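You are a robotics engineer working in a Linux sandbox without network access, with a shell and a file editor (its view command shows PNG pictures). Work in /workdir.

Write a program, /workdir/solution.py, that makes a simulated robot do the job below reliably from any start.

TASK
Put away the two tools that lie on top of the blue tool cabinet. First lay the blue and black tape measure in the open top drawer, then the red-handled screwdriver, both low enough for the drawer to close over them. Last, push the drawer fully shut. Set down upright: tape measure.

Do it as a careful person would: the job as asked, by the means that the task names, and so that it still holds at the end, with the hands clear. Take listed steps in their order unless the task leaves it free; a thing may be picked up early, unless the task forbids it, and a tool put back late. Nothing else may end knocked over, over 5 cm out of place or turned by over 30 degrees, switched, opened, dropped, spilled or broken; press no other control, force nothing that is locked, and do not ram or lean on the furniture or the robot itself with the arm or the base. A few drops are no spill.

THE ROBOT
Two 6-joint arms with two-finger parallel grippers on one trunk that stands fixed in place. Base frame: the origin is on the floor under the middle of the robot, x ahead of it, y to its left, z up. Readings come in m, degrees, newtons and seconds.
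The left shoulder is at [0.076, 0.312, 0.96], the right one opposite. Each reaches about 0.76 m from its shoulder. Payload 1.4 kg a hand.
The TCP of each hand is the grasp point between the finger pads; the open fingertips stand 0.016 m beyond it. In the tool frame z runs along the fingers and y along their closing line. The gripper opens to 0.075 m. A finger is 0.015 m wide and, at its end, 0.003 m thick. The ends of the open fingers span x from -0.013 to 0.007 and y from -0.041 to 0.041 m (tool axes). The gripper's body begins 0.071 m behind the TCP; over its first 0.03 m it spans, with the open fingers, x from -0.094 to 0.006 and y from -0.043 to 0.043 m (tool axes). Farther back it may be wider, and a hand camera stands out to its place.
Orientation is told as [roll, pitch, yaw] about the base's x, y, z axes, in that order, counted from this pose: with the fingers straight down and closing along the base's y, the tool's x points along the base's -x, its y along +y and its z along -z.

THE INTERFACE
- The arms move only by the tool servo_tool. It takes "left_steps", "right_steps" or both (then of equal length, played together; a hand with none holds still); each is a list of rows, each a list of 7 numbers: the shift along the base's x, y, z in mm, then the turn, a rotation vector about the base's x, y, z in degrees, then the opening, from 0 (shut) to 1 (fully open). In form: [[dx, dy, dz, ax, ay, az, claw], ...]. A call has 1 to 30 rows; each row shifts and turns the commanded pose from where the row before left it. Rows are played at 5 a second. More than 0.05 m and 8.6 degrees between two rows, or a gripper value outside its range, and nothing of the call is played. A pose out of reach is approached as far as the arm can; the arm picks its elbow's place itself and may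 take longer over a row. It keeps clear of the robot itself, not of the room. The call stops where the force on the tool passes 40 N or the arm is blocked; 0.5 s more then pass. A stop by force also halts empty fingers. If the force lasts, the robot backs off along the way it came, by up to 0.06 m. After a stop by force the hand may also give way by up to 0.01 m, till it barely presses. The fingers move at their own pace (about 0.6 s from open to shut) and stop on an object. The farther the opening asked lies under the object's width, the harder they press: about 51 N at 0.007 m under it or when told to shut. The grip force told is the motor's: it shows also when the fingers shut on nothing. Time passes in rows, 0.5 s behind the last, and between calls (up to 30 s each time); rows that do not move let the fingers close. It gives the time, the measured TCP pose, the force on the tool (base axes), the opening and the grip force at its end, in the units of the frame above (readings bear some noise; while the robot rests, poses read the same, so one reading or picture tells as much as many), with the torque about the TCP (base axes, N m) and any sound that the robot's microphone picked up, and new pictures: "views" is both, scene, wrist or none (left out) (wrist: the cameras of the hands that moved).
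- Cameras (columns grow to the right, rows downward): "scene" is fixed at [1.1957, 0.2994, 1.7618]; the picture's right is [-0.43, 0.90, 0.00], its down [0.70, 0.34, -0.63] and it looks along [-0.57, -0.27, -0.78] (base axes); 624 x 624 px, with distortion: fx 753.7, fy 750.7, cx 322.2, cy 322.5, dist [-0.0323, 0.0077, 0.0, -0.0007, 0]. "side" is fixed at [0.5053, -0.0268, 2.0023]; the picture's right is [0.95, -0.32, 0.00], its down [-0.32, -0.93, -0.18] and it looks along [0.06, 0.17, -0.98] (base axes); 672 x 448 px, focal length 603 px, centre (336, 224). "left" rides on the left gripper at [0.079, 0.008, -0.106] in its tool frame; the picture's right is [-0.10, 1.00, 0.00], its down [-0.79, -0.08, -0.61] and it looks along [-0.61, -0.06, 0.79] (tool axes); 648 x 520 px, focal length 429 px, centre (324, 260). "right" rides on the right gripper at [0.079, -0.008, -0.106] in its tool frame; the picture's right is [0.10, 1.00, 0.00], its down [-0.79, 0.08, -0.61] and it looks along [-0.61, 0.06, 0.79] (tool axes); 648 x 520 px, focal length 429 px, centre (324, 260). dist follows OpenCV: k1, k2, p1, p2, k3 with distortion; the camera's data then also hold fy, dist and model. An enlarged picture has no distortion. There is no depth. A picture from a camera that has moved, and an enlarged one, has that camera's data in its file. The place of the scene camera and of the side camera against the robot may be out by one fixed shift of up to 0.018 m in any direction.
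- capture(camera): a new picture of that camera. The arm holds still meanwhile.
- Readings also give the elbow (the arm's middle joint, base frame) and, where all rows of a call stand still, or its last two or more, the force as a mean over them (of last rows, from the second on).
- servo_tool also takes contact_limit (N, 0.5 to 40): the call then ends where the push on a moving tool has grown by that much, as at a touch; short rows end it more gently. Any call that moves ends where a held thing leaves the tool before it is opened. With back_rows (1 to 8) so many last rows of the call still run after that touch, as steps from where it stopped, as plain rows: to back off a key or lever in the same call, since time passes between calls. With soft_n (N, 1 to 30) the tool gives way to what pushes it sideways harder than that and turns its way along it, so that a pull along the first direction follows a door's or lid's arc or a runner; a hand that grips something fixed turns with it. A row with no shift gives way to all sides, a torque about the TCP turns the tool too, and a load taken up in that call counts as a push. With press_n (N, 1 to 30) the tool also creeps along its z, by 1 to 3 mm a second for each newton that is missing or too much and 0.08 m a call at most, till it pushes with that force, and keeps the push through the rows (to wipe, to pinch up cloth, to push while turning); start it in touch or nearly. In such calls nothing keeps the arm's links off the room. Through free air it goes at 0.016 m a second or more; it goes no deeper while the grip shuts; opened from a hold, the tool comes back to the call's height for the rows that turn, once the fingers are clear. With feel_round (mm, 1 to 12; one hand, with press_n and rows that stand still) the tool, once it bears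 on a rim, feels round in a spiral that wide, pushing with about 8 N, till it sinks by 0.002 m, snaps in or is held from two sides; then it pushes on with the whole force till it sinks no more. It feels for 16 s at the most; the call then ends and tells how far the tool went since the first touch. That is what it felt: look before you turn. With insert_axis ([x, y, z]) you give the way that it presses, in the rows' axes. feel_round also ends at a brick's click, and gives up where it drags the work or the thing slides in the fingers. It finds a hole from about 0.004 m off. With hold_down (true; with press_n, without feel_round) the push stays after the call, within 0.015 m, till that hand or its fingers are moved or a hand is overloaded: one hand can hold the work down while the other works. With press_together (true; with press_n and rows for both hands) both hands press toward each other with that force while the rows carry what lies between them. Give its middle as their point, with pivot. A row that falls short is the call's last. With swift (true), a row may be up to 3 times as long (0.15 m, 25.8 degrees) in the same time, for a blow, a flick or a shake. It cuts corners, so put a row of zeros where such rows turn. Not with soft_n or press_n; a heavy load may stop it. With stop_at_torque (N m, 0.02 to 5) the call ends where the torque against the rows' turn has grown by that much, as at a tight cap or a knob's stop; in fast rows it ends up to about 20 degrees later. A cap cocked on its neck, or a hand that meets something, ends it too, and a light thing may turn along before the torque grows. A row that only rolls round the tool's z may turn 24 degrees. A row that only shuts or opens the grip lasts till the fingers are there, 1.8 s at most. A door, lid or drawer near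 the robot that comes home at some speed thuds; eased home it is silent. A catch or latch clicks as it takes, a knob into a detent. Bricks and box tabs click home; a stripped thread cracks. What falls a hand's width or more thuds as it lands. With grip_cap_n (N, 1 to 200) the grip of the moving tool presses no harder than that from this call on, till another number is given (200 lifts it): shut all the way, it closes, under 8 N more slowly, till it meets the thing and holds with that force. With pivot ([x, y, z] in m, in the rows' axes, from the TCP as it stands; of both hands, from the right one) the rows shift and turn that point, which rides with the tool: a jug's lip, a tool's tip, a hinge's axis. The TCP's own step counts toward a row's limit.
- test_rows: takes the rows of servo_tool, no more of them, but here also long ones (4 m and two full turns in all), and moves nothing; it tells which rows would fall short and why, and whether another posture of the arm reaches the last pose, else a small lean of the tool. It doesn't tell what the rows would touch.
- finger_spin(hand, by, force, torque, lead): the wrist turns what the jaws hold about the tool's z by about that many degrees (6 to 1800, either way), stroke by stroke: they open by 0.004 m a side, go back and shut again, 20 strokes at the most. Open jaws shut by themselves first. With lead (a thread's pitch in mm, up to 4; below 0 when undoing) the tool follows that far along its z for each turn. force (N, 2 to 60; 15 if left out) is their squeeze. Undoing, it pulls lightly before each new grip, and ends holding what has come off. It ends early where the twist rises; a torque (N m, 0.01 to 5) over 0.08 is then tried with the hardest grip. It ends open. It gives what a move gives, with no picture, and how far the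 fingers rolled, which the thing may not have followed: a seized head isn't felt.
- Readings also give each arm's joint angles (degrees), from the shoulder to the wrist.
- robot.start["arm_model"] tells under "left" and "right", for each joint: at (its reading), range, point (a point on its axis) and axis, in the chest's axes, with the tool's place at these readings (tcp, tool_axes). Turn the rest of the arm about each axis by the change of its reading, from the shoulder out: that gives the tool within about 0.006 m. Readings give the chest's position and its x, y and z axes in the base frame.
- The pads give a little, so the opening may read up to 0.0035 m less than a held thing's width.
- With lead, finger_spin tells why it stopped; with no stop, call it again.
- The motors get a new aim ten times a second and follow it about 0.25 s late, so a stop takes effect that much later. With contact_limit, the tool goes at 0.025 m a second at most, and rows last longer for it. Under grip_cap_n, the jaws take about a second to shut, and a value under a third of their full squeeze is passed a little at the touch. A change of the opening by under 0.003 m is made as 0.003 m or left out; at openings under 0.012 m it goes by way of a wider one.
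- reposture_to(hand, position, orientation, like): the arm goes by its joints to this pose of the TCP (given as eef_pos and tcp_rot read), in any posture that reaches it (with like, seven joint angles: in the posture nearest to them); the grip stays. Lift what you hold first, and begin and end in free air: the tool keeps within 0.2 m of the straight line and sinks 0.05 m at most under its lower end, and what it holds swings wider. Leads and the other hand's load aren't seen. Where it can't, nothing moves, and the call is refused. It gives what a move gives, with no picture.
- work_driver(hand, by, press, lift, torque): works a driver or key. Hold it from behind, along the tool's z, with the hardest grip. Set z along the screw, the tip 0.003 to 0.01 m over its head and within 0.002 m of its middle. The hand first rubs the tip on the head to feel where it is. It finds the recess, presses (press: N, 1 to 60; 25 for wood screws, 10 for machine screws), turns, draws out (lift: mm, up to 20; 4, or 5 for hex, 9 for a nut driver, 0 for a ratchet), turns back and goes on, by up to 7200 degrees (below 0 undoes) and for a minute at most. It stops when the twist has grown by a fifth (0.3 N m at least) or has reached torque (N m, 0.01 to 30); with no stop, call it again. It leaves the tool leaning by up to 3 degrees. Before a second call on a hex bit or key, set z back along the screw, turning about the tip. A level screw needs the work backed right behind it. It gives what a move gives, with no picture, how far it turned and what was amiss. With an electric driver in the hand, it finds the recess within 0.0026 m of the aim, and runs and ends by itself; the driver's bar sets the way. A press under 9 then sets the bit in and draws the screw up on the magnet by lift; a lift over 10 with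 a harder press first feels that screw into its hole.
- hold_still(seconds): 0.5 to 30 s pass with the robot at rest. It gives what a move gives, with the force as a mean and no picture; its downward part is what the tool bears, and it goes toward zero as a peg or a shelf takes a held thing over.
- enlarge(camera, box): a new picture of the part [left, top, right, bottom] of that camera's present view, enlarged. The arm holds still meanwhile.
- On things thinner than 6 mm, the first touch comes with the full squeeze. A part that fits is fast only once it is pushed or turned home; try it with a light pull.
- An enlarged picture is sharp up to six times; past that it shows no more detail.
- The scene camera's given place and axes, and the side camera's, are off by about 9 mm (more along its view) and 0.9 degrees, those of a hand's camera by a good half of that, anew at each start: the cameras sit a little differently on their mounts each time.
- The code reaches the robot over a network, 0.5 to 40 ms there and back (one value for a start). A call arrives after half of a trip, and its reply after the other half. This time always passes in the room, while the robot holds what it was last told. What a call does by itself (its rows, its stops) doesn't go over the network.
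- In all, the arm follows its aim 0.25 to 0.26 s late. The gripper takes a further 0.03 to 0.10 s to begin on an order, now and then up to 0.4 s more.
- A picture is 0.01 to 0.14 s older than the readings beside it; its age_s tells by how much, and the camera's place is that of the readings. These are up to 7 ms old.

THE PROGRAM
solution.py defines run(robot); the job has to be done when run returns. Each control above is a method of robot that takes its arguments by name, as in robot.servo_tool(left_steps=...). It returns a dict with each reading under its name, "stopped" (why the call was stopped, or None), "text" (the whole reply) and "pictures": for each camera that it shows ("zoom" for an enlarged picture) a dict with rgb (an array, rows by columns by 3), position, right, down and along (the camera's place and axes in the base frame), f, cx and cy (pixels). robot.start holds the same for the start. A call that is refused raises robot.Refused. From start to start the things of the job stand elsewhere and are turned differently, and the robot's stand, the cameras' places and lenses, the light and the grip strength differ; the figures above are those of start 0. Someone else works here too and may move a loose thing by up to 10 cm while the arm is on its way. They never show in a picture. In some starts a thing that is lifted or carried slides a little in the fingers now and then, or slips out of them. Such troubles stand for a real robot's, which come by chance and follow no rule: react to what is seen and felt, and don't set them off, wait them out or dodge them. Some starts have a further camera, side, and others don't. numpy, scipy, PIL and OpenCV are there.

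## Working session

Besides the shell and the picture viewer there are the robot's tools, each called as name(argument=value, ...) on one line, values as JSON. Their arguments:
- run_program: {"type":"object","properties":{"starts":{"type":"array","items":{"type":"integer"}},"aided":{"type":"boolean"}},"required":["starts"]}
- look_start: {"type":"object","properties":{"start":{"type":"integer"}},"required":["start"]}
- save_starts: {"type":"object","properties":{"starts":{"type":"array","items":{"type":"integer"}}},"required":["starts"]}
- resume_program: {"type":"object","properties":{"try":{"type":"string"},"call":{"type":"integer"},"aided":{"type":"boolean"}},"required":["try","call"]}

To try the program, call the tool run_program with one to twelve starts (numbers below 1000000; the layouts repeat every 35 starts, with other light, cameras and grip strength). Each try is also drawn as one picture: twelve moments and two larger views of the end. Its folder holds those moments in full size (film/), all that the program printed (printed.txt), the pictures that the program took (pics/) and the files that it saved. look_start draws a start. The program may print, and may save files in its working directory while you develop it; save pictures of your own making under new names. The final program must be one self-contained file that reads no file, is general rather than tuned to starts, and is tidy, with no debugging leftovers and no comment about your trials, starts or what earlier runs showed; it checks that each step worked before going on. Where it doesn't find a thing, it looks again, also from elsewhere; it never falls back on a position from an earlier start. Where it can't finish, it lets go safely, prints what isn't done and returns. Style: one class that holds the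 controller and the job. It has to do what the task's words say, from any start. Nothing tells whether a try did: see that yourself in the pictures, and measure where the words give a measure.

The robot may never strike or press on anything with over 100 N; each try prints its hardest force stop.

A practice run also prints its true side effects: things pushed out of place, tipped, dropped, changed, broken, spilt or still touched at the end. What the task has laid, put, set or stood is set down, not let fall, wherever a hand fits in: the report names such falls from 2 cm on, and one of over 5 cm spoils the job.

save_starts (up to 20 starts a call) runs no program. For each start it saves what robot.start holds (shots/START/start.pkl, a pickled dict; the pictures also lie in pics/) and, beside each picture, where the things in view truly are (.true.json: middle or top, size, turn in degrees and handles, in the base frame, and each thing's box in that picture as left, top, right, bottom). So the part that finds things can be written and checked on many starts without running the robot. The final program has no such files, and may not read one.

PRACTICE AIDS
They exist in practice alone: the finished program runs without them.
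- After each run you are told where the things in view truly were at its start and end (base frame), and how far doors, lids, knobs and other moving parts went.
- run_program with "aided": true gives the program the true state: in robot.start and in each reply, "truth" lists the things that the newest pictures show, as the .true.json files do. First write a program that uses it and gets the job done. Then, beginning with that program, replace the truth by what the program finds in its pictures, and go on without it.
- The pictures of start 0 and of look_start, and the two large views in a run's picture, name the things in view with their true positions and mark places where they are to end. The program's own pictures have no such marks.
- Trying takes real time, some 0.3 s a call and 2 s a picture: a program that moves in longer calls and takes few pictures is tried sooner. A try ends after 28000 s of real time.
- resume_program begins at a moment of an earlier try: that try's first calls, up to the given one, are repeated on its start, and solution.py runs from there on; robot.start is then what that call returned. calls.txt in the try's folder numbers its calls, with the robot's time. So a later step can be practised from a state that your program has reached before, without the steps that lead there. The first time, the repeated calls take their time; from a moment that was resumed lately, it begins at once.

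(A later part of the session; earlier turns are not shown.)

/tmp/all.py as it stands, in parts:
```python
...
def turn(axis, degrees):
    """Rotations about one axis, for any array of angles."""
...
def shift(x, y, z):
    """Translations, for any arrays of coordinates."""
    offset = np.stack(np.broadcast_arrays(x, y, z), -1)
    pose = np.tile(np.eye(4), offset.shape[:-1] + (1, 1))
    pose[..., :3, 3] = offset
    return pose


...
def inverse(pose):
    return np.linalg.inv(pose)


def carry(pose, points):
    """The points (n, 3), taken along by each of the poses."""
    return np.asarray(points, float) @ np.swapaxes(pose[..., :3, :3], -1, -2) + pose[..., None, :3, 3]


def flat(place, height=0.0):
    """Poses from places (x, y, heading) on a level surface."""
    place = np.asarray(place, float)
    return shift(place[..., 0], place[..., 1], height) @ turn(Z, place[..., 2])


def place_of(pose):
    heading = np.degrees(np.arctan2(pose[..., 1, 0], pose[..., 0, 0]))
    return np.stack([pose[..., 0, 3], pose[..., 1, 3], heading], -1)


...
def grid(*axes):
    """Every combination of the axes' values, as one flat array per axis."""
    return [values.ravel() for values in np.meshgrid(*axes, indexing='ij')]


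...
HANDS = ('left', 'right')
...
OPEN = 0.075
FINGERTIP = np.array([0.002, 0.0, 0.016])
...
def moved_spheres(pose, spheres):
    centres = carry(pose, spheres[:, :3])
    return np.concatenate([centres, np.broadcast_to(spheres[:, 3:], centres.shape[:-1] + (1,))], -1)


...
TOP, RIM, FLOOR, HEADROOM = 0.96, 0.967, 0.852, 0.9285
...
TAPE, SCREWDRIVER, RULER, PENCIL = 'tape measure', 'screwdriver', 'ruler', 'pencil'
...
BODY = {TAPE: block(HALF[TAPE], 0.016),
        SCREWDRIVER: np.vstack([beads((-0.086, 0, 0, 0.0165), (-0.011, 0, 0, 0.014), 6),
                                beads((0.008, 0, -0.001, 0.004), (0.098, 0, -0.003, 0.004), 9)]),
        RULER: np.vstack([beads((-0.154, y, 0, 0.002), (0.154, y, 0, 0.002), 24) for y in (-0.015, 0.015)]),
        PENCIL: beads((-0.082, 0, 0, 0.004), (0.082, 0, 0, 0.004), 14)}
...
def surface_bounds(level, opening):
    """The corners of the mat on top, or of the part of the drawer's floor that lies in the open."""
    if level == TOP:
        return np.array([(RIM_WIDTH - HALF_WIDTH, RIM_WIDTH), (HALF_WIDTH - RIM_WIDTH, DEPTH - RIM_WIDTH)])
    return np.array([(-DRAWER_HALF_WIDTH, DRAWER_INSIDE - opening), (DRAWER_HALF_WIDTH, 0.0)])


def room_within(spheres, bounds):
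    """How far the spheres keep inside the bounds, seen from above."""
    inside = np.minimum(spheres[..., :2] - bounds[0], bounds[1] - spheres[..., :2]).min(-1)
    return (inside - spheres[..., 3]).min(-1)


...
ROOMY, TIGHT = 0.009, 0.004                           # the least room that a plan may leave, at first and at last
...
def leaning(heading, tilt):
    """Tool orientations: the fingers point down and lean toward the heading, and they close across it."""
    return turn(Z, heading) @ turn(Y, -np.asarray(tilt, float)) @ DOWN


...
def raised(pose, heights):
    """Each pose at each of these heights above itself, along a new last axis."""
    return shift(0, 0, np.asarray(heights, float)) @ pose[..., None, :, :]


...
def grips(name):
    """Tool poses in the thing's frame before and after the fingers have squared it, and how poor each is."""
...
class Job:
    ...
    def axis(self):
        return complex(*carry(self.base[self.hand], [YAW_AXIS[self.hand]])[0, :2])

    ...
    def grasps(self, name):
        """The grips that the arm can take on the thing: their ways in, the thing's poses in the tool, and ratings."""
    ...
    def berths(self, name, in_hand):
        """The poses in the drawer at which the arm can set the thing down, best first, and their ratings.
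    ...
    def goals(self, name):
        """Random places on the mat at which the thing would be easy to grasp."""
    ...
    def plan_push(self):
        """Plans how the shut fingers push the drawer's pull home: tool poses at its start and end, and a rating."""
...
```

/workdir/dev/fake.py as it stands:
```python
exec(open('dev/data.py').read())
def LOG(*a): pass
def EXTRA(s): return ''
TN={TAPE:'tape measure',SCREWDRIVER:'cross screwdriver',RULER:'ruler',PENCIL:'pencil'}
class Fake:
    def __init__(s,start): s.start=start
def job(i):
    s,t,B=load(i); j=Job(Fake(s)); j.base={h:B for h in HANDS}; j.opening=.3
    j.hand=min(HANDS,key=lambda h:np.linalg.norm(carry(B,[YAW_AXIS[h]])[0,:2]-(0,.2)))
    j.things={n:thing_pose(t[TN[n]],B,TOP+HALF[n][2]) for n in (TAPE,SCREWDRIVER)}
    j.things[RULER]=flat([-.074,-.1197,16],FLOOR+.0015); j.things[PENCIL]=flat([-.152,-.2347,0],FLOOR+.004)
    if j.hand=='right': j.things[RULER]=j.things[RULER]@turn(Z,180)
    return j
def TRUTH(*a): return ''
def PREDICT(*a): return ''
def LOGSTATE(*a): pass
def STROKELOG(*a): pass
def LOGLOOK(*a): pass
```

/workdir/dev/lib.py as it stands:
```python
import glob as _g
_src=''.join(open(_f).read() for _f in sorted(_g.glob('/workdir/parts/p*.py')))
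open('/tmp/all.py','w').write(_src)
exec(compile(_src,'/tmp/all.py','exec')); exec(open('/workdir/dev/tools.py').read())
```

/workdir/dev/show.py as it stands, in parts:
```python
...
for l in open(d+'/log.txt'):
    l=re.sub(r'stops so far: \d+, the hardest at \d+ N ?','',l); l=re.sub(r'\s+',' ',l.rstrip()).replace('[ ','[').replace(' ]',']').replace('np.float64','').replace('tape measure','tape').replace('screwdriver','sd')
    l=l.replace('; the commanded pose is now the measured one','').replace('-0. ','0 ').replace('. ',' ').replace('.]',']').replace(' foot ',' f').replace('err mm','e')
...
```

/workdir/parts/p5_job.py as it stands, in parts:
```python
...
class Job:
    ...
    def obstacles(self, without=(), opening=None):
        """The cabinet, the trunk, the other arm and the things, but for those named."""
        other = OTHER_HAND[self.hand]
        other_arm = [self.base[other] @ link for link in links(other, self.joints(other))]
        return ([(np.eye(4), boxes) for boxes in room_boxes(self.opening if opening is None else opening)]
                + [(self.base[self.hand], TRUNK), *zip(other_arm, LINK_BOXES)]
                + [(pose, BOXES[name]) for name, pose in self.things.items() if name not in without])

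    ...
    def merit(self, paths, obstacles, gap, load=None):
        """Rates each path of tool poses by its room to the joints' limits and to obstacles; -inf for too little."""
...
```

View /workdir/runs/029_start21/film.png

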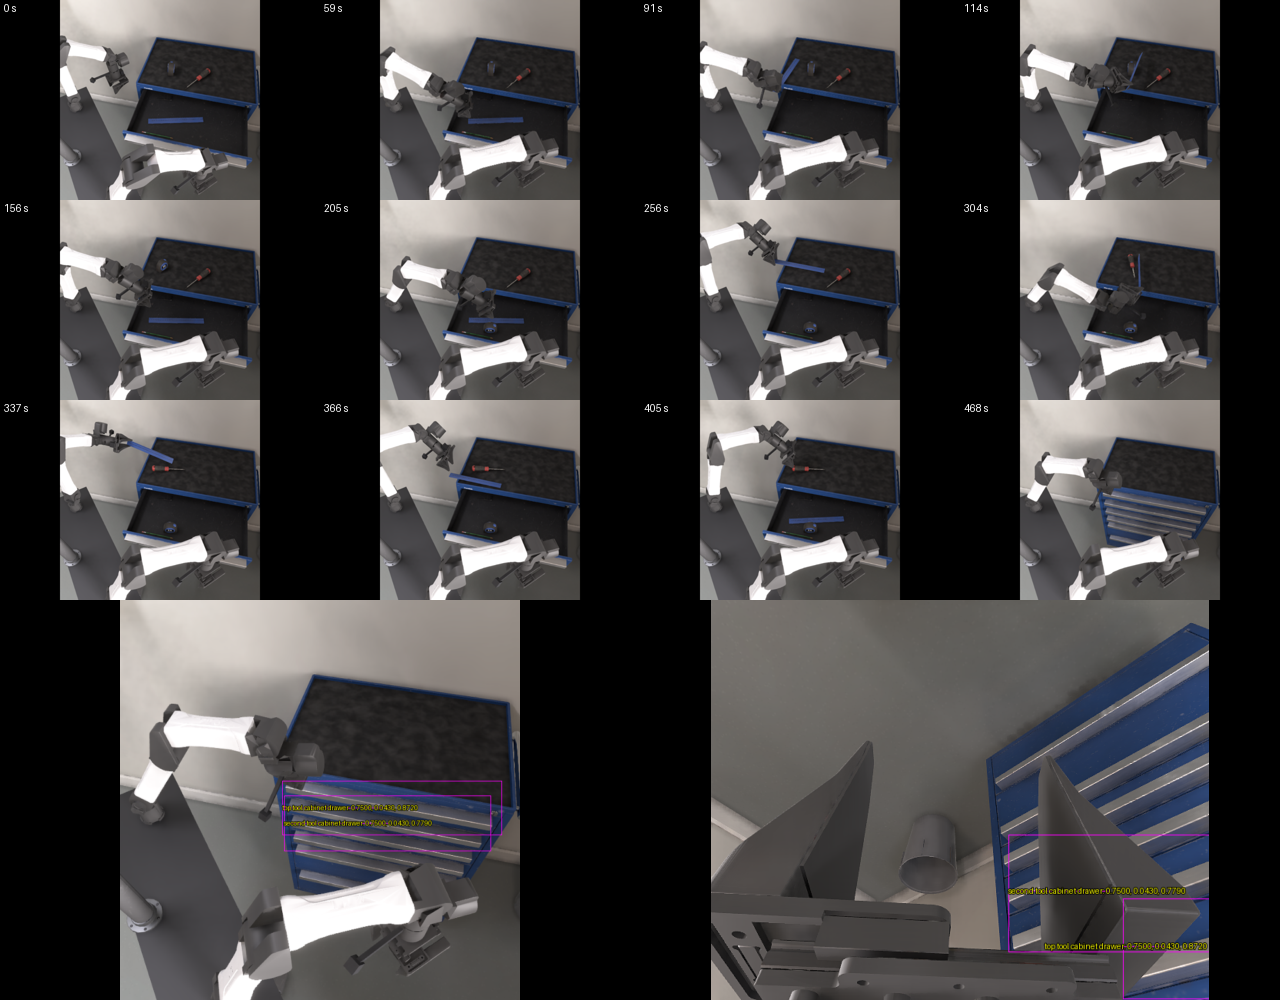

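run_program(starts=[28,29,30,31,32,33,34])

```text
start 28: the program ran to its end; ended at 305 s after 251 calls; force stops 0; side effects: none; picture: runs/030_start28/film.png
truly, at the start (base frame, m): tape measure middle [0.57, 0.334, 0.993], turned -131.0 degrees; top tool cabinet drawer inside top [0.672, 0.036, 0.852], turned -45.0 degrees; cross screwdriver middle [0.837, 0.26, 0.975], turned 145.0 degrees; top tool cabinet drawer middle [0.609, -0.027, 0.872], slid to 0.3 (shut 0.0, open 0.375); pencil middle [0.454, 0.032, 0.856], turned -45.0 degrees; hex key middle [0.623, 0.232, 0.855], turned -40.0 degrees; ruler middle [0.59, 0.058, 0.854], turned -29.0 degrees
truly, at the end (base frame, m): tape measure middle [0.723, 0.421, 0.886], turned 145.0 degrees; cross screwdriver middle [0.702, 0.266, 0.86], turned -45.0 degrees; top tool cabinet drawer middle [0.821, 0.185, 0.872], slid to -0.0 (shut 0.0, open 0.375); pencil middle [0.666, 0.244, 0.856], turned -45.0 degrees; ruler middle [0.814, 0.267, 0.854], turned -33.0 degrees; second tool cabinet drawer middle [0.821, 0.185, 0.779], slid to 0.0 (shut 0.0, open 0.375); third tool cabinet drawer middle [0.821, 0.185, 0.685], slid to 0.0 (shut 0.0, open 0.375); hex key middle [0.836, 0.445, 0.855], turned -40.0 degrees; fourth tool cabinet drawer middle [0.821, 0.185, 0.592], slid to 0.0 (shut 0.0, open 0.375)
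truly, parts that move: top tool cabinet drawer slides from 0 (shut) to 375 (open) mm: 300 at the start, -0 to 300 on the way, -0 at the end; second tool cabinet drawer slides from 0 (shut) to 375 (open) mm: 0 at the start, 0 to 0 on the way, 0 at the end; third tool cabinet drawer slides from 0 (shut) to 375 (open) mm: 0 at the start, 0 to 0 on the way, 0 at the end; fourth tool cabinet drawer slides from 0 (shut) to 375 (open) mm: 0 at the start, 0 to 0 on the way, 0 at the end
Both tools are in the drawer, and it is shut.

start 29: the program ran to its end; ended at 332 s after 261 calls; force stops 0; side effects: none; picture: runs/030_start29/film.png
truly, at the start (base frame, m): tape measure middle [0.597, 0.341, 0.993], turned 125.0 degrees; top tool cabinet drawer inside top [0.65, 0.101, 0.852], turned 0.0 degrees; cross screwdriver middle [0.848, 0.325, 0.975], turned 72.0 degrees; top tool cabinet drawer middle [0.65, 0.011, 0.872], slid to 0.3 (shut 0.0, open 0.375); pencil middle [0.498, -0.057, 0.856], turned 0.0 degrees; ruler middle [0.576, 0.058, 0.854], turned 16.0 degrees; hex key middle [0.476, 0.205, 0.855], turned 5.0 degrees
truly, at the end (base frame, m): tape measure middle [0.44, 0.407, 0.886], turned -179.0 degrees; cross screwdriver middle [0.594, 0.299, 0.867], turned -2.0 degrees; top tool cabinet drawer middle [0.65, 0.311, 0.872], slid to -0.0 (shut 0.0, open 0.375); pencil middle [0.498, 0.244, 0.856], turned 0.0 degrees; ruler middle [0.573, 0.36, 0.854], turned 15.0 degrees; second tool cabinet drawer middle [0.65, 0.311, 0.779], slid to 0.0 (shut 0.0, open 0.375)
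truly, parts that move: top tool cabinet drawer slides from 0 (shut) to 375 (open) mm: 300 at the start, -0 to 300.1 on the way, -0 at the end; second tool cabinet drawer slides from 0 (shut) to 375 (open) mm: 0 at the start, 0 to 0 on the way, 0 at the end; third tool cabinet drawer slides from 0 (shut) to 375 (open) mm: 0 at the start, 0 to 0 on the way, 0 at the end; fourth tool cabinet drawer slides from 0 (shut) to 375 (open) mm: 0 at the start, 0 to 0 on the way, 0 at the end
Both tools are in the drawer, and it is shut.

start 30: the program ran to its end; ended at 665 s after 541 calls; force stops 0; side effects: none; picture: runs/030_start30/film.png
truly, at the start (base frame, m): tape measure middle [0.61, 0.063, 0.993], turned -67.0 degrees; top tool cabinet drawer inside top [0.672, -0.247, 0.852], turned -45.0 degrees; cross screwdriver middle [0.727, 0.059, 0.975], turned 122.0 degrees; top tool cabinet drawer middle [0.609, -0.31, 0.872], slid to 0.3 (shut 0.0, open 0.375); pencil middle [0.454, -0.251, 0.856], turned -45.0 degrees; ruler middle [0.59, -0.224, 0.854], turned -29.0 degrees; hex key middle [0.623, -0.051, 0.855], turned -40.0 degrees
truly, at the end (base frame, m): tape measure middle [0.584, -0.319, 0.886], turned 133.0 degrees; top tool cabinet drawer inside top [0.674, -0.245, 0.852], turned -45.0 degrees; cross screwdriver middle [0.682, 0.087, 0.973], turned 29.0 degrees; top tool cabinet drawer middle [0.61, -0.309, 0.872], slid to 0.298 (shut 0.0, open 0.375); pencil middle [0.455, -0.25, 0.856], turned -45.0 degrees; ruler middle [0.59, -0.222, 0.854], turned -29.0 degrees; hex key middle [0.624, -0.049, 0.855], turned -40.0 degrees
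truly, parts that move: top tool cabinet drawer slides from 0 (shut) to 375 (open) mm: 300 at the start, 297.9 to 300 on the way, 298 at the end; second tool cabinet drawer slides from 0 (shut) to 375 (open) mm: 0 at the start, 0 to 0 on the way, 0 at the end; third tool cabinet drawer slides from 0 (shut) to 375 (open) mm: 0 at the start, 0 to 0 on the way, 0 at the end; fourth tool cabinet drawer slides from 0 (shut) to 375 (open) mm: 0 at the start, 0 to 0 on the way, 0 at the end
Trying again, as there is no place from which the screwdriver could be grasped.
Trying again, as there is no place from which the screwdriver could be grasped.
Trying again, as there is no place from which the screwdriver could be grasped.
Trying again, as there is no place from which the screwdriver could be grasped.
Trying again, as there is no place from which the screwdriver could be grasped.
Trying again, as there is no place from which the screwdriver could be grasped.
Trying again, as there is no place from which the screwdriver could be grasped.
Stopped, as there is no place from which the screwdriver could be grasped. Not done: put the screwdriver away, shut the drawer, lay the ruler back.

start 31: the program ran to its end; ended at 337 s after 263 calls; force stops 0; side effects: none; picture: runs/030_start31/film.png
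truly, at the start (base frame, m): tape measure middle [0.65, 0.27, 0.993], turned -47.0 degrees; top tool cabinet drawer inside top [0.7, 0.051, 0.852], turned 0.0 degrees; cross screwdriver middle [0.835, 0.295, 0.975], turned -42.0 degrees; top tool cabinet drawer middle [0.7, -0.039, 0.872], slid to 0.3 (shut 0.0, open 0.375); pencil middle [0.548, -0.107, 0.856], turned 0.0 degrees; ruler middle [0.626, 0.008, 0.854], turned 16.0 degrees
truly, at the end (base frame, m): tape measure middle [0.58, 0.233, 0.886], turned -30.0 degrees; cross screwdriver middle [0.552, 0.342, 0.867], turned 1.0 degrees; top tool cabinet drawer middle [0.7, 0.261, 0.872], slid to -0.0 (shut 0.0, open 0.375); pencil middle [0.548, 0.194, 0.856], turned 0.0 degrees; ruler middle [0.626, 0.315, 0.854], turned 9.0 degrees; second tool cabinet drawer middle [0.7, 0.261, 0.779], slid to 0.0 (shut 0.0, open 0.375)
truly, parts that move: top tool cabinet drawer slides from 0 (shut) to 375 (open) mm: 300 at the start, -0 to 300.2 on the way, -0 at the end; fourth tool cabinet drawer slides from 0 (shut) to 375 (open) mm: 0 at the start, 0 to 0 on the way, 0 at the end; second tool cabinet drawer slides from 0 (shut) to 375 (open) mm: 0 at the start, 0 to 0 on the way, 0 at the end; third tool cabinet drawer slides from 0 (shut) to 375 (open) mm: 0 at the start, 0 to 0 on the way, 0 at the end
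Both tools are in the drawer, and it is shut.

start 32: the program ran to its end; ended at 325 s after 262 calls; force stops 0; side effects: none; picture: runs/030_start32/film.png
truly, at the start (base frame, m): tape measure middle [0.552, 0.16, 0.993], turned -66.0 degrees; top tool cabinet drawer inside top [0.602, -0.105, 0.852], turned -45.0 degrees; cross screwdriver middle [0.749, 0.013, 0.975], turned -124.0 degrees; top tool cabinet drawer middle [0.538, -0.169, 0.872], slid to 0.3 (shut 0.0, open 0.375); pencil middle [0.383, -0.11, 0.856], turned -45.0 degrees; hex key middle [0.552, 0.091, 0.855], turned -40.0 degrees; ruler middle [0.519, -0.083, 0.854], turned -29.0 degrees
truly, at the end (base frame, m): tape measure middle [0.665, 0.275, 0.886], turned -34.0 degrees; cross screwdriver middle [0.745, 0.07, 0.867], turned -36.0 degrees; top tool cabinet drawer middle [0.75, 0.043, 0.872], slid to -0.0 (shut 0.0, open 0.375); pencil middle [0.597, 0.104, 0.856], turned -45.0 degrees; ruler middle [0.743, 0.128, 0.854], turned -35.0 degrees; second tool cabinet drawer middle [0.75, 0.043, 0.779], slid to 0.0 (shut 0.0, open 0.375)
truly, parts that move: top tool cabinet drawer slides from 0 (shut) to 375 (open) mm: 300 at the start, -0 to 300.1 on the way, -0 at the end; second tool cabinet drawer slides from 0 (shut) to 375 (open) mm: 0 at the start, 0 to 0 on the way, 0 at the end; third tool cabinet drawer slides from 0 (shut) to 375 (open) mm: 0 at the start, 0 to 0 on the way, 0 at the end; fourth tool cabinet drawer slides from 0 (shut) to 375 (open) mm: 0 at the start, 0 to 0 on the way, 0 at the end
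Both tools are in the drawer, and it is shut.

start 33: the program ran to its end; ended at 268 s after 229 calls; force stops 0; side effects: none; picture: runs/030_start33/film.png
truly, at the start (base frame, m): tape measure middle [0.504, 0.239, 0.993], turned 40.0 degrees; top tool cabinet drawer inside top [0.602, -0.105, 0.852], turned -45.0 degrees; cross screwdriver middle [0.636, 0.144, 0.975], turned -114.0 degrees; top tool cabinet drawer middle [0.538, -0.169, 0.872], slid to 0.3 (shut 0.0, open 0.375); pencil middle [0.383, -0.11, 0.856], turned -45.0 degrees; hex key middle [0.552, 0.091, 0.855], turned -40.0 degrees; ruler middle [0.519, -0.083, 0.854], turned -29.0 degrees
truly, at the end (base frame, m): tape measure middle [0.664, 0.273, 0.886], turned -45.0 degrees; cross screwdriver middle [0.705, 0.096, 0.867], turned -28.0 degrees; top tool cabinet drawer middle [0.75, 0.043, 0.872], slid to -0.0 (shut 0.0, open 0.375); pencil middle [0.596, 0.103, 0.856], turned -45.0 degrees; ruler middle [0.733, 0.135, 0.854], turned -32.0 degrees; second tool cabinet drawer middle [0.75, 0.043, 0.779], slid to 0.0 (shut 0.0, open 0.375); hex key middle [0.765, 0.304, 0.855], turned -41.0 degrees
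truly, parts that move: top tool cabinet drawer slides from 0 (shut) to 375 (open) mm: 300 at the start, -0 to 300.2 on the way, -0 at the end; second tool cabinet drawer slides from 0 (shut) to 375 (open) mm: 0 at the start, 0 to 0 on the way, 0 at the end; third tool cabinet drawer slides from 0 (shut) to 375 (open) mm: 0 at the start, 0 to 0 on the way, 0 at the end; fourth tool cabinet drawer slides from 0 (shut) to 375 (open) mm: 0 at the start, 0 to 0 on the way, 0 at the end
Both tools are in the drawer, and it is shut.

start 34: the program ran to its end; ended at 71 s after 75 calls; force stops 0; side effects: none; picture: runs/030_start34/film.png
truly, at the start (base frame, m): tape measure middle [0.76, -0.022, 0.993], turned 36.0 degrees; top tool cabinet drawer inside top [0.672, 0.176, 0.852], turned -135.0 degrees; cross screwdriver middle [0.721, 0.03, 0.975], turned -142.0 degrees; top tool cabinet drawer middle [0.609, 0.24, 0.872], slid to 0.3 (shut 0.0, open 0.375); pencil middle [0.668, 0.395, 0.856], turned -135.0 degrees; ruler middle [0.695, 0.259, 0.854], turned -119.0 degrees
truly, at the end (base frame, m): tape measure middle [0.76, -0.022, 0.993], turned 36.0 degrees; top tool cabinet drawer inside top [0.672, 0.176, 0.852], turned -135.0 degrees; cross screwdriver middle [0.721, 0.03, 0.975], turned -142.0 degrees; top tool cabinet drawer middle [0.609, 0.24, 0.872], slid to 0.3 (shut 0.0, open 0.375); pencil middle [0.668, 0.395, 0.856], turned -135.0 degrees; ruler middle [0.695, 0.259, 0.854], turned -119.0 degrees
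truly, parts that move: top tool cabinet drawer slides from 0 (shut) to 375 (open) mm: 300 at the start, 300 to 300 on the way, 300 at the end
Trying again, as the ruler cannot be grasped where it lies.
Trying again, as the ruler cannot be grasped where it lies.
Trying again, as the ruler cannot be grasped where it lies.
Trying again, as the ruler cannot be grasped where it lies.
Trying again, as the ruler cannot be grasped where it lies.
Trying again, as the ruler cannot be grasped where it lies.
Trying again, as the ruler cannot be grasped where it lies.
Stopped, as the ruler cannot be grasped where it lies. Not done: put the tape measure away, put the screwdriver away, shut the drawer.
```

save_starts(starts=[20,21,22,23,24,25,26,27,28,29,30,31,32,33,34])

```text
shots/20: start.pkl, pics/000_scene.true.json, pics/000_right.true.json, pics/000_left.true.json, pics/000_side.true.json
shots/21: start.pkl, pics/000_scene.true.json, pics/000_right.true.json, pics/000_left.true.json, pics/000_side.true.json
shots/22: start.pkl, pics/000_scene.true.json, pics/000_right.true.json, pics/000_left.true.json, pics/000_side.true.json
shots/23: start.pkl, pics/000_scene.true.json, pics/000_right.true.json, pics/000_left.true.json, pics/000_side.true.json
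shots/24: start.pkl, pics/000_scene.true.json, pics/000_right.true.json, pics/000_left.true.json, pics/000_side.true.json
shots/25: start.pkl, pics/000_scene.true.json, pics/000_right.true.json, pics/000_left.true.json, pics/000_side.true.json
shots/26: start.pkl, pics/000_scene.true.json, pics/000_right.true.json, pics/000_left.true.json, pics/000_side.true.json
shots/27: start.pkl, pics/000_scene.true.json, pics/000_right.true.json, pics/000_left.true.json, pics/000_side.true.json
shots/28: start.pkl, pics/000_scene.true.json, pics/000_right.true.json, pics/000_left.true.json, pics/000_side.true.json
shots/29: start.pkl, pics/000_scene.true.json, pics/000_right.true.json, pics/000_left.true.json, pics/000_side.true.json
shots/30: start.pkl, pics/000_scene.true.json, pics/000_right.true.json, pics/000_left.true.json, pics/000_side.true.json
shots/31: start.pkl, pics/000_scene.true.json, pics/000_right.true.json, pics/000_left.true.json, pics/000_side.true.json
shots/32: start.pkl, pics/000_scene.true.json, pics/000_right.true.json, pics/000_left.true.json, pics/000_side.true.json
shots/33: start.pkl, pics/000_scene.true.json, pics/000_right.true.json, pics/000_left.true.json, pics/000_side.true.json
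shots/34: start.pkl, pics/000_scene.true.json, pics/000_right.true.json, pics/000_left.true.json, pics/000_side.true.json
```

View /workdir/runs/030_start30/film.png

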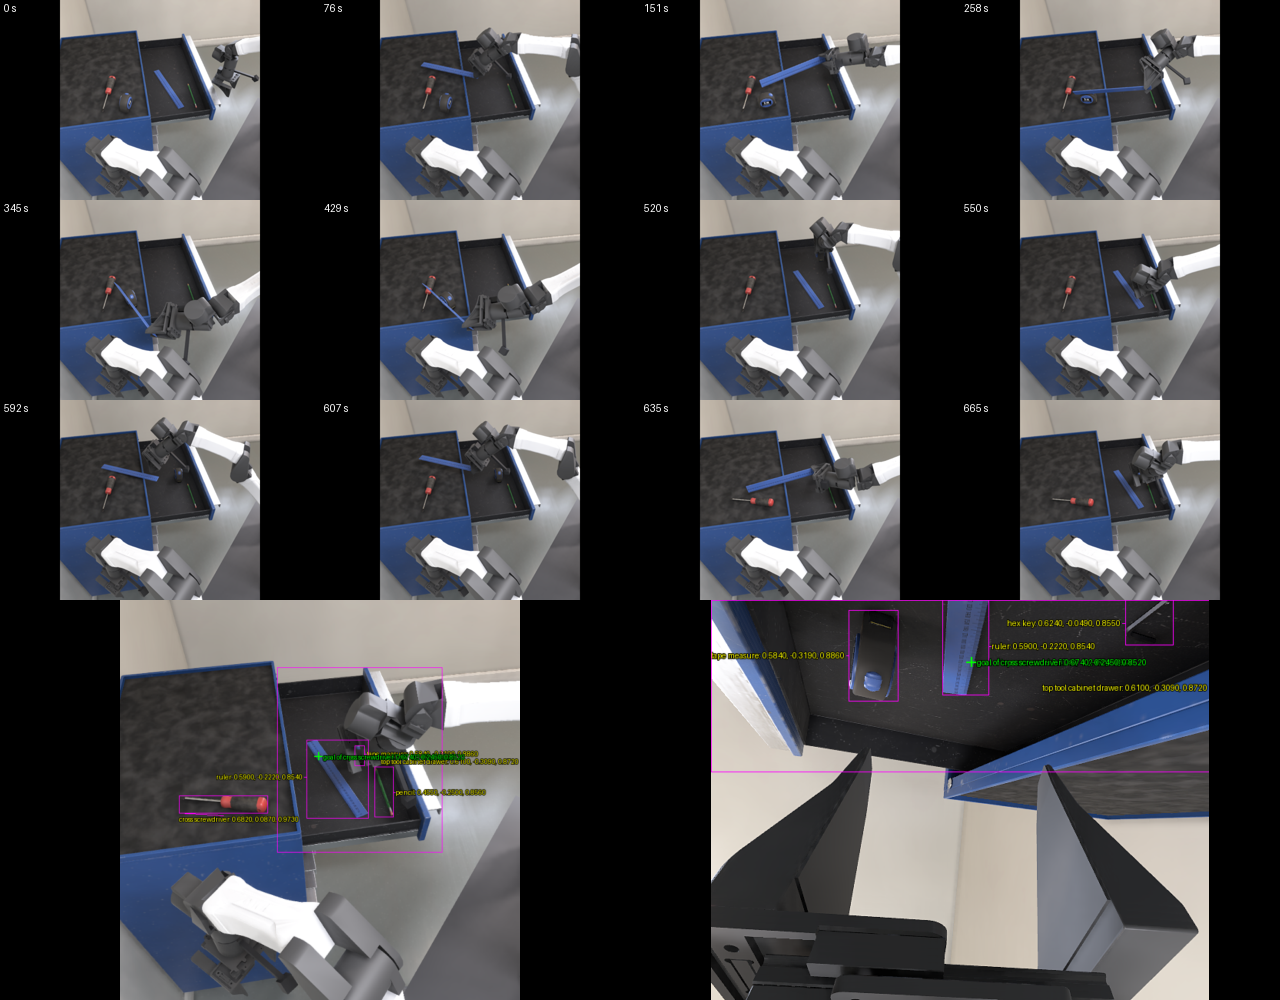

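```bash
cd /workdir; python3 -c "
import cv2
a=cv2.imread('runs/030_start34/film.png'); cv2.imwrite('view/v.png',a[600:,:640])"
```

```text
(no output)
```

```bash
cd /workdir; export OMP_NUM_THREADS=1 OPENBLAS_NUM_THREADS=1; cat dev/data.py; cat > dev/t_stands.py <<'E'
exec(open('dev/fake.py').read())
seen={}
for i in range(35):
    j=job(i); ax={}
    for j.hand in HANDS: ax[j.hand]=j.axis()
    key=tuple(np.round([ax['left'].real,ax['left'].imag,ax['right'].real,ax['right'].imag],2))
    seen.setdefault(key,[]).append((i,place_of(j.things[TAPE]).round(2).tolist(),place_of(j.things[SCREWDRIVER]).round(2).tolist()))
for k,v in seen.items():
    print('L(%.2f %.2f) R(%.2f %.2f)'%k,[x[0] for x in v], v if len(v)==1 else '')
E
python3 dev/t_stands.py
```

```text
exec(open('dev/lib.py').read())
FP=pickle.load(open('dev/fixedposes.pkl','rb'))
def thing_pose(t,B,z):
    c=carry(B,[t['centre']])[0]; return flat([c[0],c[1],t['yaw']+place_of(B)[2]],z)
def fixed_views(i):
    s,t,B=load(i); V=[]
    for n,p in zip(('scene','side'),FP[i]):
        v=view_of(s['pictures'][n]); v['pose']=p
        b=p@inverse(v['given'])
        for h in HANDS: cover(v,arm_parts(h,np.delete(s[h+'_joint angles'],2),OPEN,b),.012)
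        V.append(v)
    return V,t,B
def hand_views(st):
    r=[x for x in pickle.load(open('/tmp/runs.pkl','rb')) if x['st']==st][0]; o=pickle.load(open(f'runs/008_start{st}/o.pkl','rb')); V=[]
    for e,x in zip(o['out'],r['V']):
        v=view_of(e['pic']); v['hidden']=x['hidden']; v['pose']=x['pose']
        if register(v,lambda v:cabinet_outline(v,.3),(4,2),(.3,.002))>.75: V.append(v)
    return V
L(-0.59 0.17) R(-0.59 -0.43) [0] [(0, [-0.1, 0.11, 145.0], [0.17, 0.12, -18.0])]
L(-0.49 -0.11) R(-0.92 -0.54) [1, 13, 25] 
L(0.54 -0.73) R(0.54 -0.13) [2, 26] 
L(-0.54 -0.13) R(-0.54 -0.73) [3, 6, 16] 
L(-0.59 0.12) R(-0.59 -0.48) [4, 7, 9, 20, 24, 27, 29] 
L(-0.67 -0.18) R(-0.25 -0.60) [5, 14, 18, 19, 21, 22, 32, 33] 
L(-0.62 -0.33) R(-0.20 -0.75) [8, 10, 11, 12, 15, 17, 28] 
L(-0.62 -0.23) R(-0.20 -0.65) [23] [(23, [-0.25, 0.19, -117.0], [-0.07, 0.08, -19.0])]
L(-0.82 -0.13) R(-0.40 -0.55) [30] [(30, [-0.26, 0.09, -22.0], [-0.18, 0.17, 167.0])]
L(-0.64 0.17) R(-0.64 -0.43) [31] [(31, [-0.05, 0.14, -47.0], [0.14, 0.16, -42.0])]
L(0.35 -0.60) R(0.77 -0.18) [34] [(34, [0.08, 0.12, 171.0], [0.07, 0.06, -7.0])]
```

```bash
cd /workdir; export OMP_NUM_THREADS=1 OPENBLAS_NUM_THREADS=1; cat > dev/t_arms.py <<'E'
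exec(open('dev/fake.py').read())
import sys
def attempt(f):
    try: return f()
    except Setback as e: return None
for i in map(int,sys.argv[1:]):
  for hand in HANDS:
    for lw in (ROOMY,TIGHT):
        j=job(i); j.hand=hand; j.leeway=lw; R=flat([-.074,-.124,16],FLOOR+.0015)
        j.things[RULER]=R@turn(Z,180*(R[:2,0]@(R[:2,3]-(j.axis().real,j.axis().imag))<0)); j.ruler_home=j.things[RULER]
        o={n[:4]:round(float(j.grasps(n)[2].max(initial=-9)),2) for n in (TAPE,SCREWDRIVER,RULER)}
        for n in (TAPE,SCREWDRIVER):
            g=attempt(lambda:j.goals(n)); o['goals '+n[:4]]=0 if g is None else len(g[0])
            o['berths '+n[:4]]=[len(j.berths(n,inverse(shift(-.046*(n!=TAPE),0,0)@leaning(0,t)))[0]) for t in (30,40,50)]
        o['push']=round(float(j.plan_push()[2]),1)
        j.things.pop(RULER); j.held=RULER; j.in_hand=inverse(grips(RULER)[0][1]); o['seat']=attempt(j.plan_seat) is not None
        print(i,hand,lw,o)
E
python3 dev/t_arms.py 30 > /tmp/o1 2>&1 & python3 dev/t_arms.py 34 > /tmp/o2 2>&1; wait; cat /tmp/o1 /tmp/o2
```

```text
30 left 0.009 {'tape': 0.85, 'scre': -9.0, 'rule': -2.42, 'goals tape': 119, 'berths tape': [0, 0, 68], 'goals scre': 0, 'berths scre': [0, 0, 52], 'push': 2.4, 'seat': True}
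30 left 0.004 {'tape': 0.85, 'scre': -9.0, 'rule': -2.42, 'goals tape': 119, 'berths tape': [0, 0, 78], 'goals scre': 0, 'berths scre': [0, 0, 120], 'push': 2.4, 'seat': True}
30 right 0.009 {'tape': -9.0, 'scre': -9.0, 'rule': -0.74, 'goals tape': 6, 'berths tape': [164, 337, 515], 'goals scre': 0, 'berths scre': [217, 342, 34], 'push': 3.5, 'seat': True}
30 right 0.004 {'tape': -9.0, 'scre': -9.0, 'rule': -0.74, 'goals tape': 6, 'berths tape': [233, 400, 565], 'goals scre': 0, 'berths scre': [286, 410, 470], 'push': 3.5, 'seat': True}
34 left 0.009 {'tape': -9.0, 'scre': -9.0, 'rule': -9.0, 'goals tape': 0, 'berths tape': [405, 281, 355], 'goals scre': 0, 'berths scre': [172, 285, 13], 'push': 3.5, 'seat': True}
34 left 0.004 {'tape': -9.0, 'scre': -9.0, 'rule': -9.0, 'goals tape': 0, 'berths tape': [899, 364, 404], 'goals scre': 0, 'berths scre': [254, 337, 227], 'push': 3.5, 'seat': True}
34 right 0.009 {'tape': -9.0, 'scre': -9.0, 'rule': -9.0, 'goals tape': 305, 'berths tape': [0, 220, 217], 'goals scre': 158, 'berths scre': [0, 131, 70], 'push': 2.9, 'seat': True}
34 right 0.004 {'tape': -9.0, 'scre': -9.0, 'rule': -9.0, 'goals tape': 305, 'berths tape': [0, 287, 307], 'goals scre': 158, 'berths scre': [0, 174, 157], 'push': 2.9, 'seat': True}
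```

```bash
cd /workdir; export OMP_NUM_THREADS=1 OPENBLAS_NUM_THREADS=1; cat > /tmp/a.py <<'E'
exec(open('dev/fake.py').read())
j=job(34); j.hand='right'; R=flat([-.074,-.124,196],FLOOR+.0015); j.things[RULER]=R
for lw in (ROOMY,TIGHT):
    j.leeway=lw
    # press points
    for sp in (-.15,-.14,-.13,-.12,-.11):
        swing,tilt,roll,gap=grid((-15,-7,0,7,15),np.arange(50,84,3),(-110,-100,-90,-75,-60,60,75,90,100,110),(OPEN,))
        p=carry(R,[(sp,0,0)])[0]; out=np.angle(p[0]+1j*p[1]-j.axis(),deg=True)
        t=shift(*p)@leaning(out+swing,tilt)@turn(Z,roll); t=t@shift(0.0035,np.sign(t[:,2,1])*(OPEN/2+.003),-FINGERTIP[Z])
        m=j.merit(raised(t,(0,.03)),j.obstacles([RULER]),OPEN); k=m.argmax(); print(lw,sp,'r %.3f'%abs(p[0]+1j*p[1]-j.axis()),round(m[k],2),swing[k],tilt[k],roll[k],np.isfinite(m).sum())
    for d in np.arange(0.02,.13,.01):
        best=[]
        for dy in (-.04,-.02,0,.02):
          for dh in (0,-10,-20):
            j.things[RULER]=shift(0,dy,0)@R@shift(-d,0,0)@turn(Z,dh); best.append((round(j.grasps(RULER)[2].max(initial=-9),2),dy,dh))
        print(' drawn %.2f'%d,max(best),best[6])
    j.things[RULER]=R
E
python3 /tmp/a.py | sed 's/np.float64//g'
```

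```text
0.009 -0.15 r 0.706 2.98 -15 71 -90 61
0.009 -0.14 r 0.715 3.0 -15 71 -90 56
0.009 -0.13 r 0.724 2.94 -15 74 -75 51
0.009 -0.12 r 0.733 3.0 -15 71 75 47
0.009 -0.11 r 0.742 2.96 -15 74 75 41
 drawn 0.02 ((-9.0), 0.02, 0) ((-9.0), 0, 0)
 drawn 0.03 ((-9.0), 0.02, 0) ((-9.0), 0, 0)
 drawn 0.04 ((-9.0), 0.02, 0) ((-9.0), 0, 0)
 drawn 0.05 ((-9.0), 0.02, 0) ((-9.0), 0, 0)
 drawn 0.06 ((-9.0), 0.02, 0) ((-9.0), 0, 0)
 drawn 0.07 ((-9.0), 0.02, 0) ((-9.0), 0, 0)
 drawn 0.08 ((-9.0), 0.02, 0) ((-9.0), 0, 0)
 drawn 0.09 ((-9.0), 0.02, 0) ((-9.0), 0, 0)
 drawn 0.10 ((-9.0), 0.02, 0) ((-9.0), 0, 0)
 drawn 0.11 ((-9.0), 0.02, 0) ((-9.0), 0, 0)
 drawn 0.12 ((-9.0), 0.02, 0) ((-9.0), 0, 0)
0.004 -0.15 r 0.706 2.98 -15 71 -90 83
0.004 -0.14 r 0.715 3.0 -15 71 -90 83
0.004 -0.13 r 0.724 2.94 -15 74 -75 78
0.004 -0.12 r 0.733 3.0 -15 71 75 80
0.004 -0.11 r 0.742 2.96 -15 74 75 74
 drawn 0.02 ((-9.0), 0.02, 0) ((-9.0), 0, 0)
 drawn 0.03 ((-9.0), 0.02, 0) ((-9.0), 0, 0)
 drawn 0.04 ((-9.0), 0.02, 0) ((-9.0), 0, 0)
 drawn 0.05 ((-9.0), 0.02, 0) ((-9.0), 0, 0)
 drawn 0.06 ((-9.0), 0.02, 0) ((-9.0), 0, 0)
 drawn 0.07 ((-9.0), 0.02, 0) ((-9.0), 0, 0)
 drawn 0.08 ((-9.0), 0.02, 0) ((-9.0), 0, 0)
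 drawn 0.09 ((-9.0), 0.02, 0) ((-9.0), 0, 0)
 drawn 0.10 ((-9.0), 0.02, 0) ((-9.0), 0, 0)
 drawn 0.11 ((-9.0), 0.02, 0) ((-9.0), 0, 0)
 drawn 0.12 ((-9.0), 0.02, 0) ((-9.0), 0, 0)
```

```bash
cd /workdir; export OMP_NUM_THREADS=1 OPENBLAS_NUM_THREADS=1; cat > /tmp/a.py <<'E'
exec(open('dev/fake.py').read())
import sys
j=job(30); j.hand=sys.argv[1]; j.things.pop(TAPE)
print(j.hand,'rows: handle y; cols: handle x -0.28..; best ease(heading)')
for y in (.17,.13,.1,.07,.045):
    row=[]
    for x in (-.26,-.24,-.22,-.2,-.18):
        best=(-9,0)
        for h in ((0,20,40,60,200) if j.hand=='left' else (40,60,80,100)):
            p=flat([x,y,h],TOP+.0155)@shift(.05,0,0)
            if room_within(moved_spheres(p,BODY[SCREWDRIVER]),surface_bounds(TOP,0))<.005: continue
            j.things[SCREWDRIVER]=p; best=max(best,(j.grasps(SCREWDRIVER)[2].max(initial=-9),h))
        row.append('%5.1f(%3d)'%best)
    print(y,*row)
E
python3 /tmp/a.py left > /tmp/o1 & python3 /tmp/a.py right >/tmp/o2; wait; cat /tmp/o1 /tmp/o2
```

```text
left rows: handle y; cols: handle x -0.28..; best ease(heading)
0.17   1.6( 20)   1.3( 20)   0.8(  0)  -1.0(  0)  -9.0(200)
0.13   1.8( 20)   1.7( 20)   1.2(  0)  -0.5(  0)  -9.0(200)
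0.1   2.0( 20)   1.8( 20)   1.2(  0)  -0.3(  0)  -1.4( 60)
0.07   2.0( 40)   1.8( 20)   1.4(  0)   0.6( 40)   0.0( 40)
0.045   0.3( 20)   0.3( 20)   0.2( 20)  -0.1( 20)  -0.5( 20)
right rows: handle y; cols: handle x -0.28..; best ease(heading)
0.17  -9.0(100)  -9.0(100)  -9.0(100)  -9.0(100)  -9.0(100)
0.13  -0.5( 80)  -0.4( 80)  -0.4( 80)  -0.6( 80)  -0.8( 80)
0.1   1.2( 80)   1.2( 80)   1.1( 80)   1.0( 80)   1.0( 80)
0.07   1.6( 80)   1.6( 80)   1.5( 80)   1.3( 80)   1.2( 80)
0.045  -9.0(  0)  -9.0(  0)  -9.0(  0)  -9.0(  0)  -9.0(  0)
```

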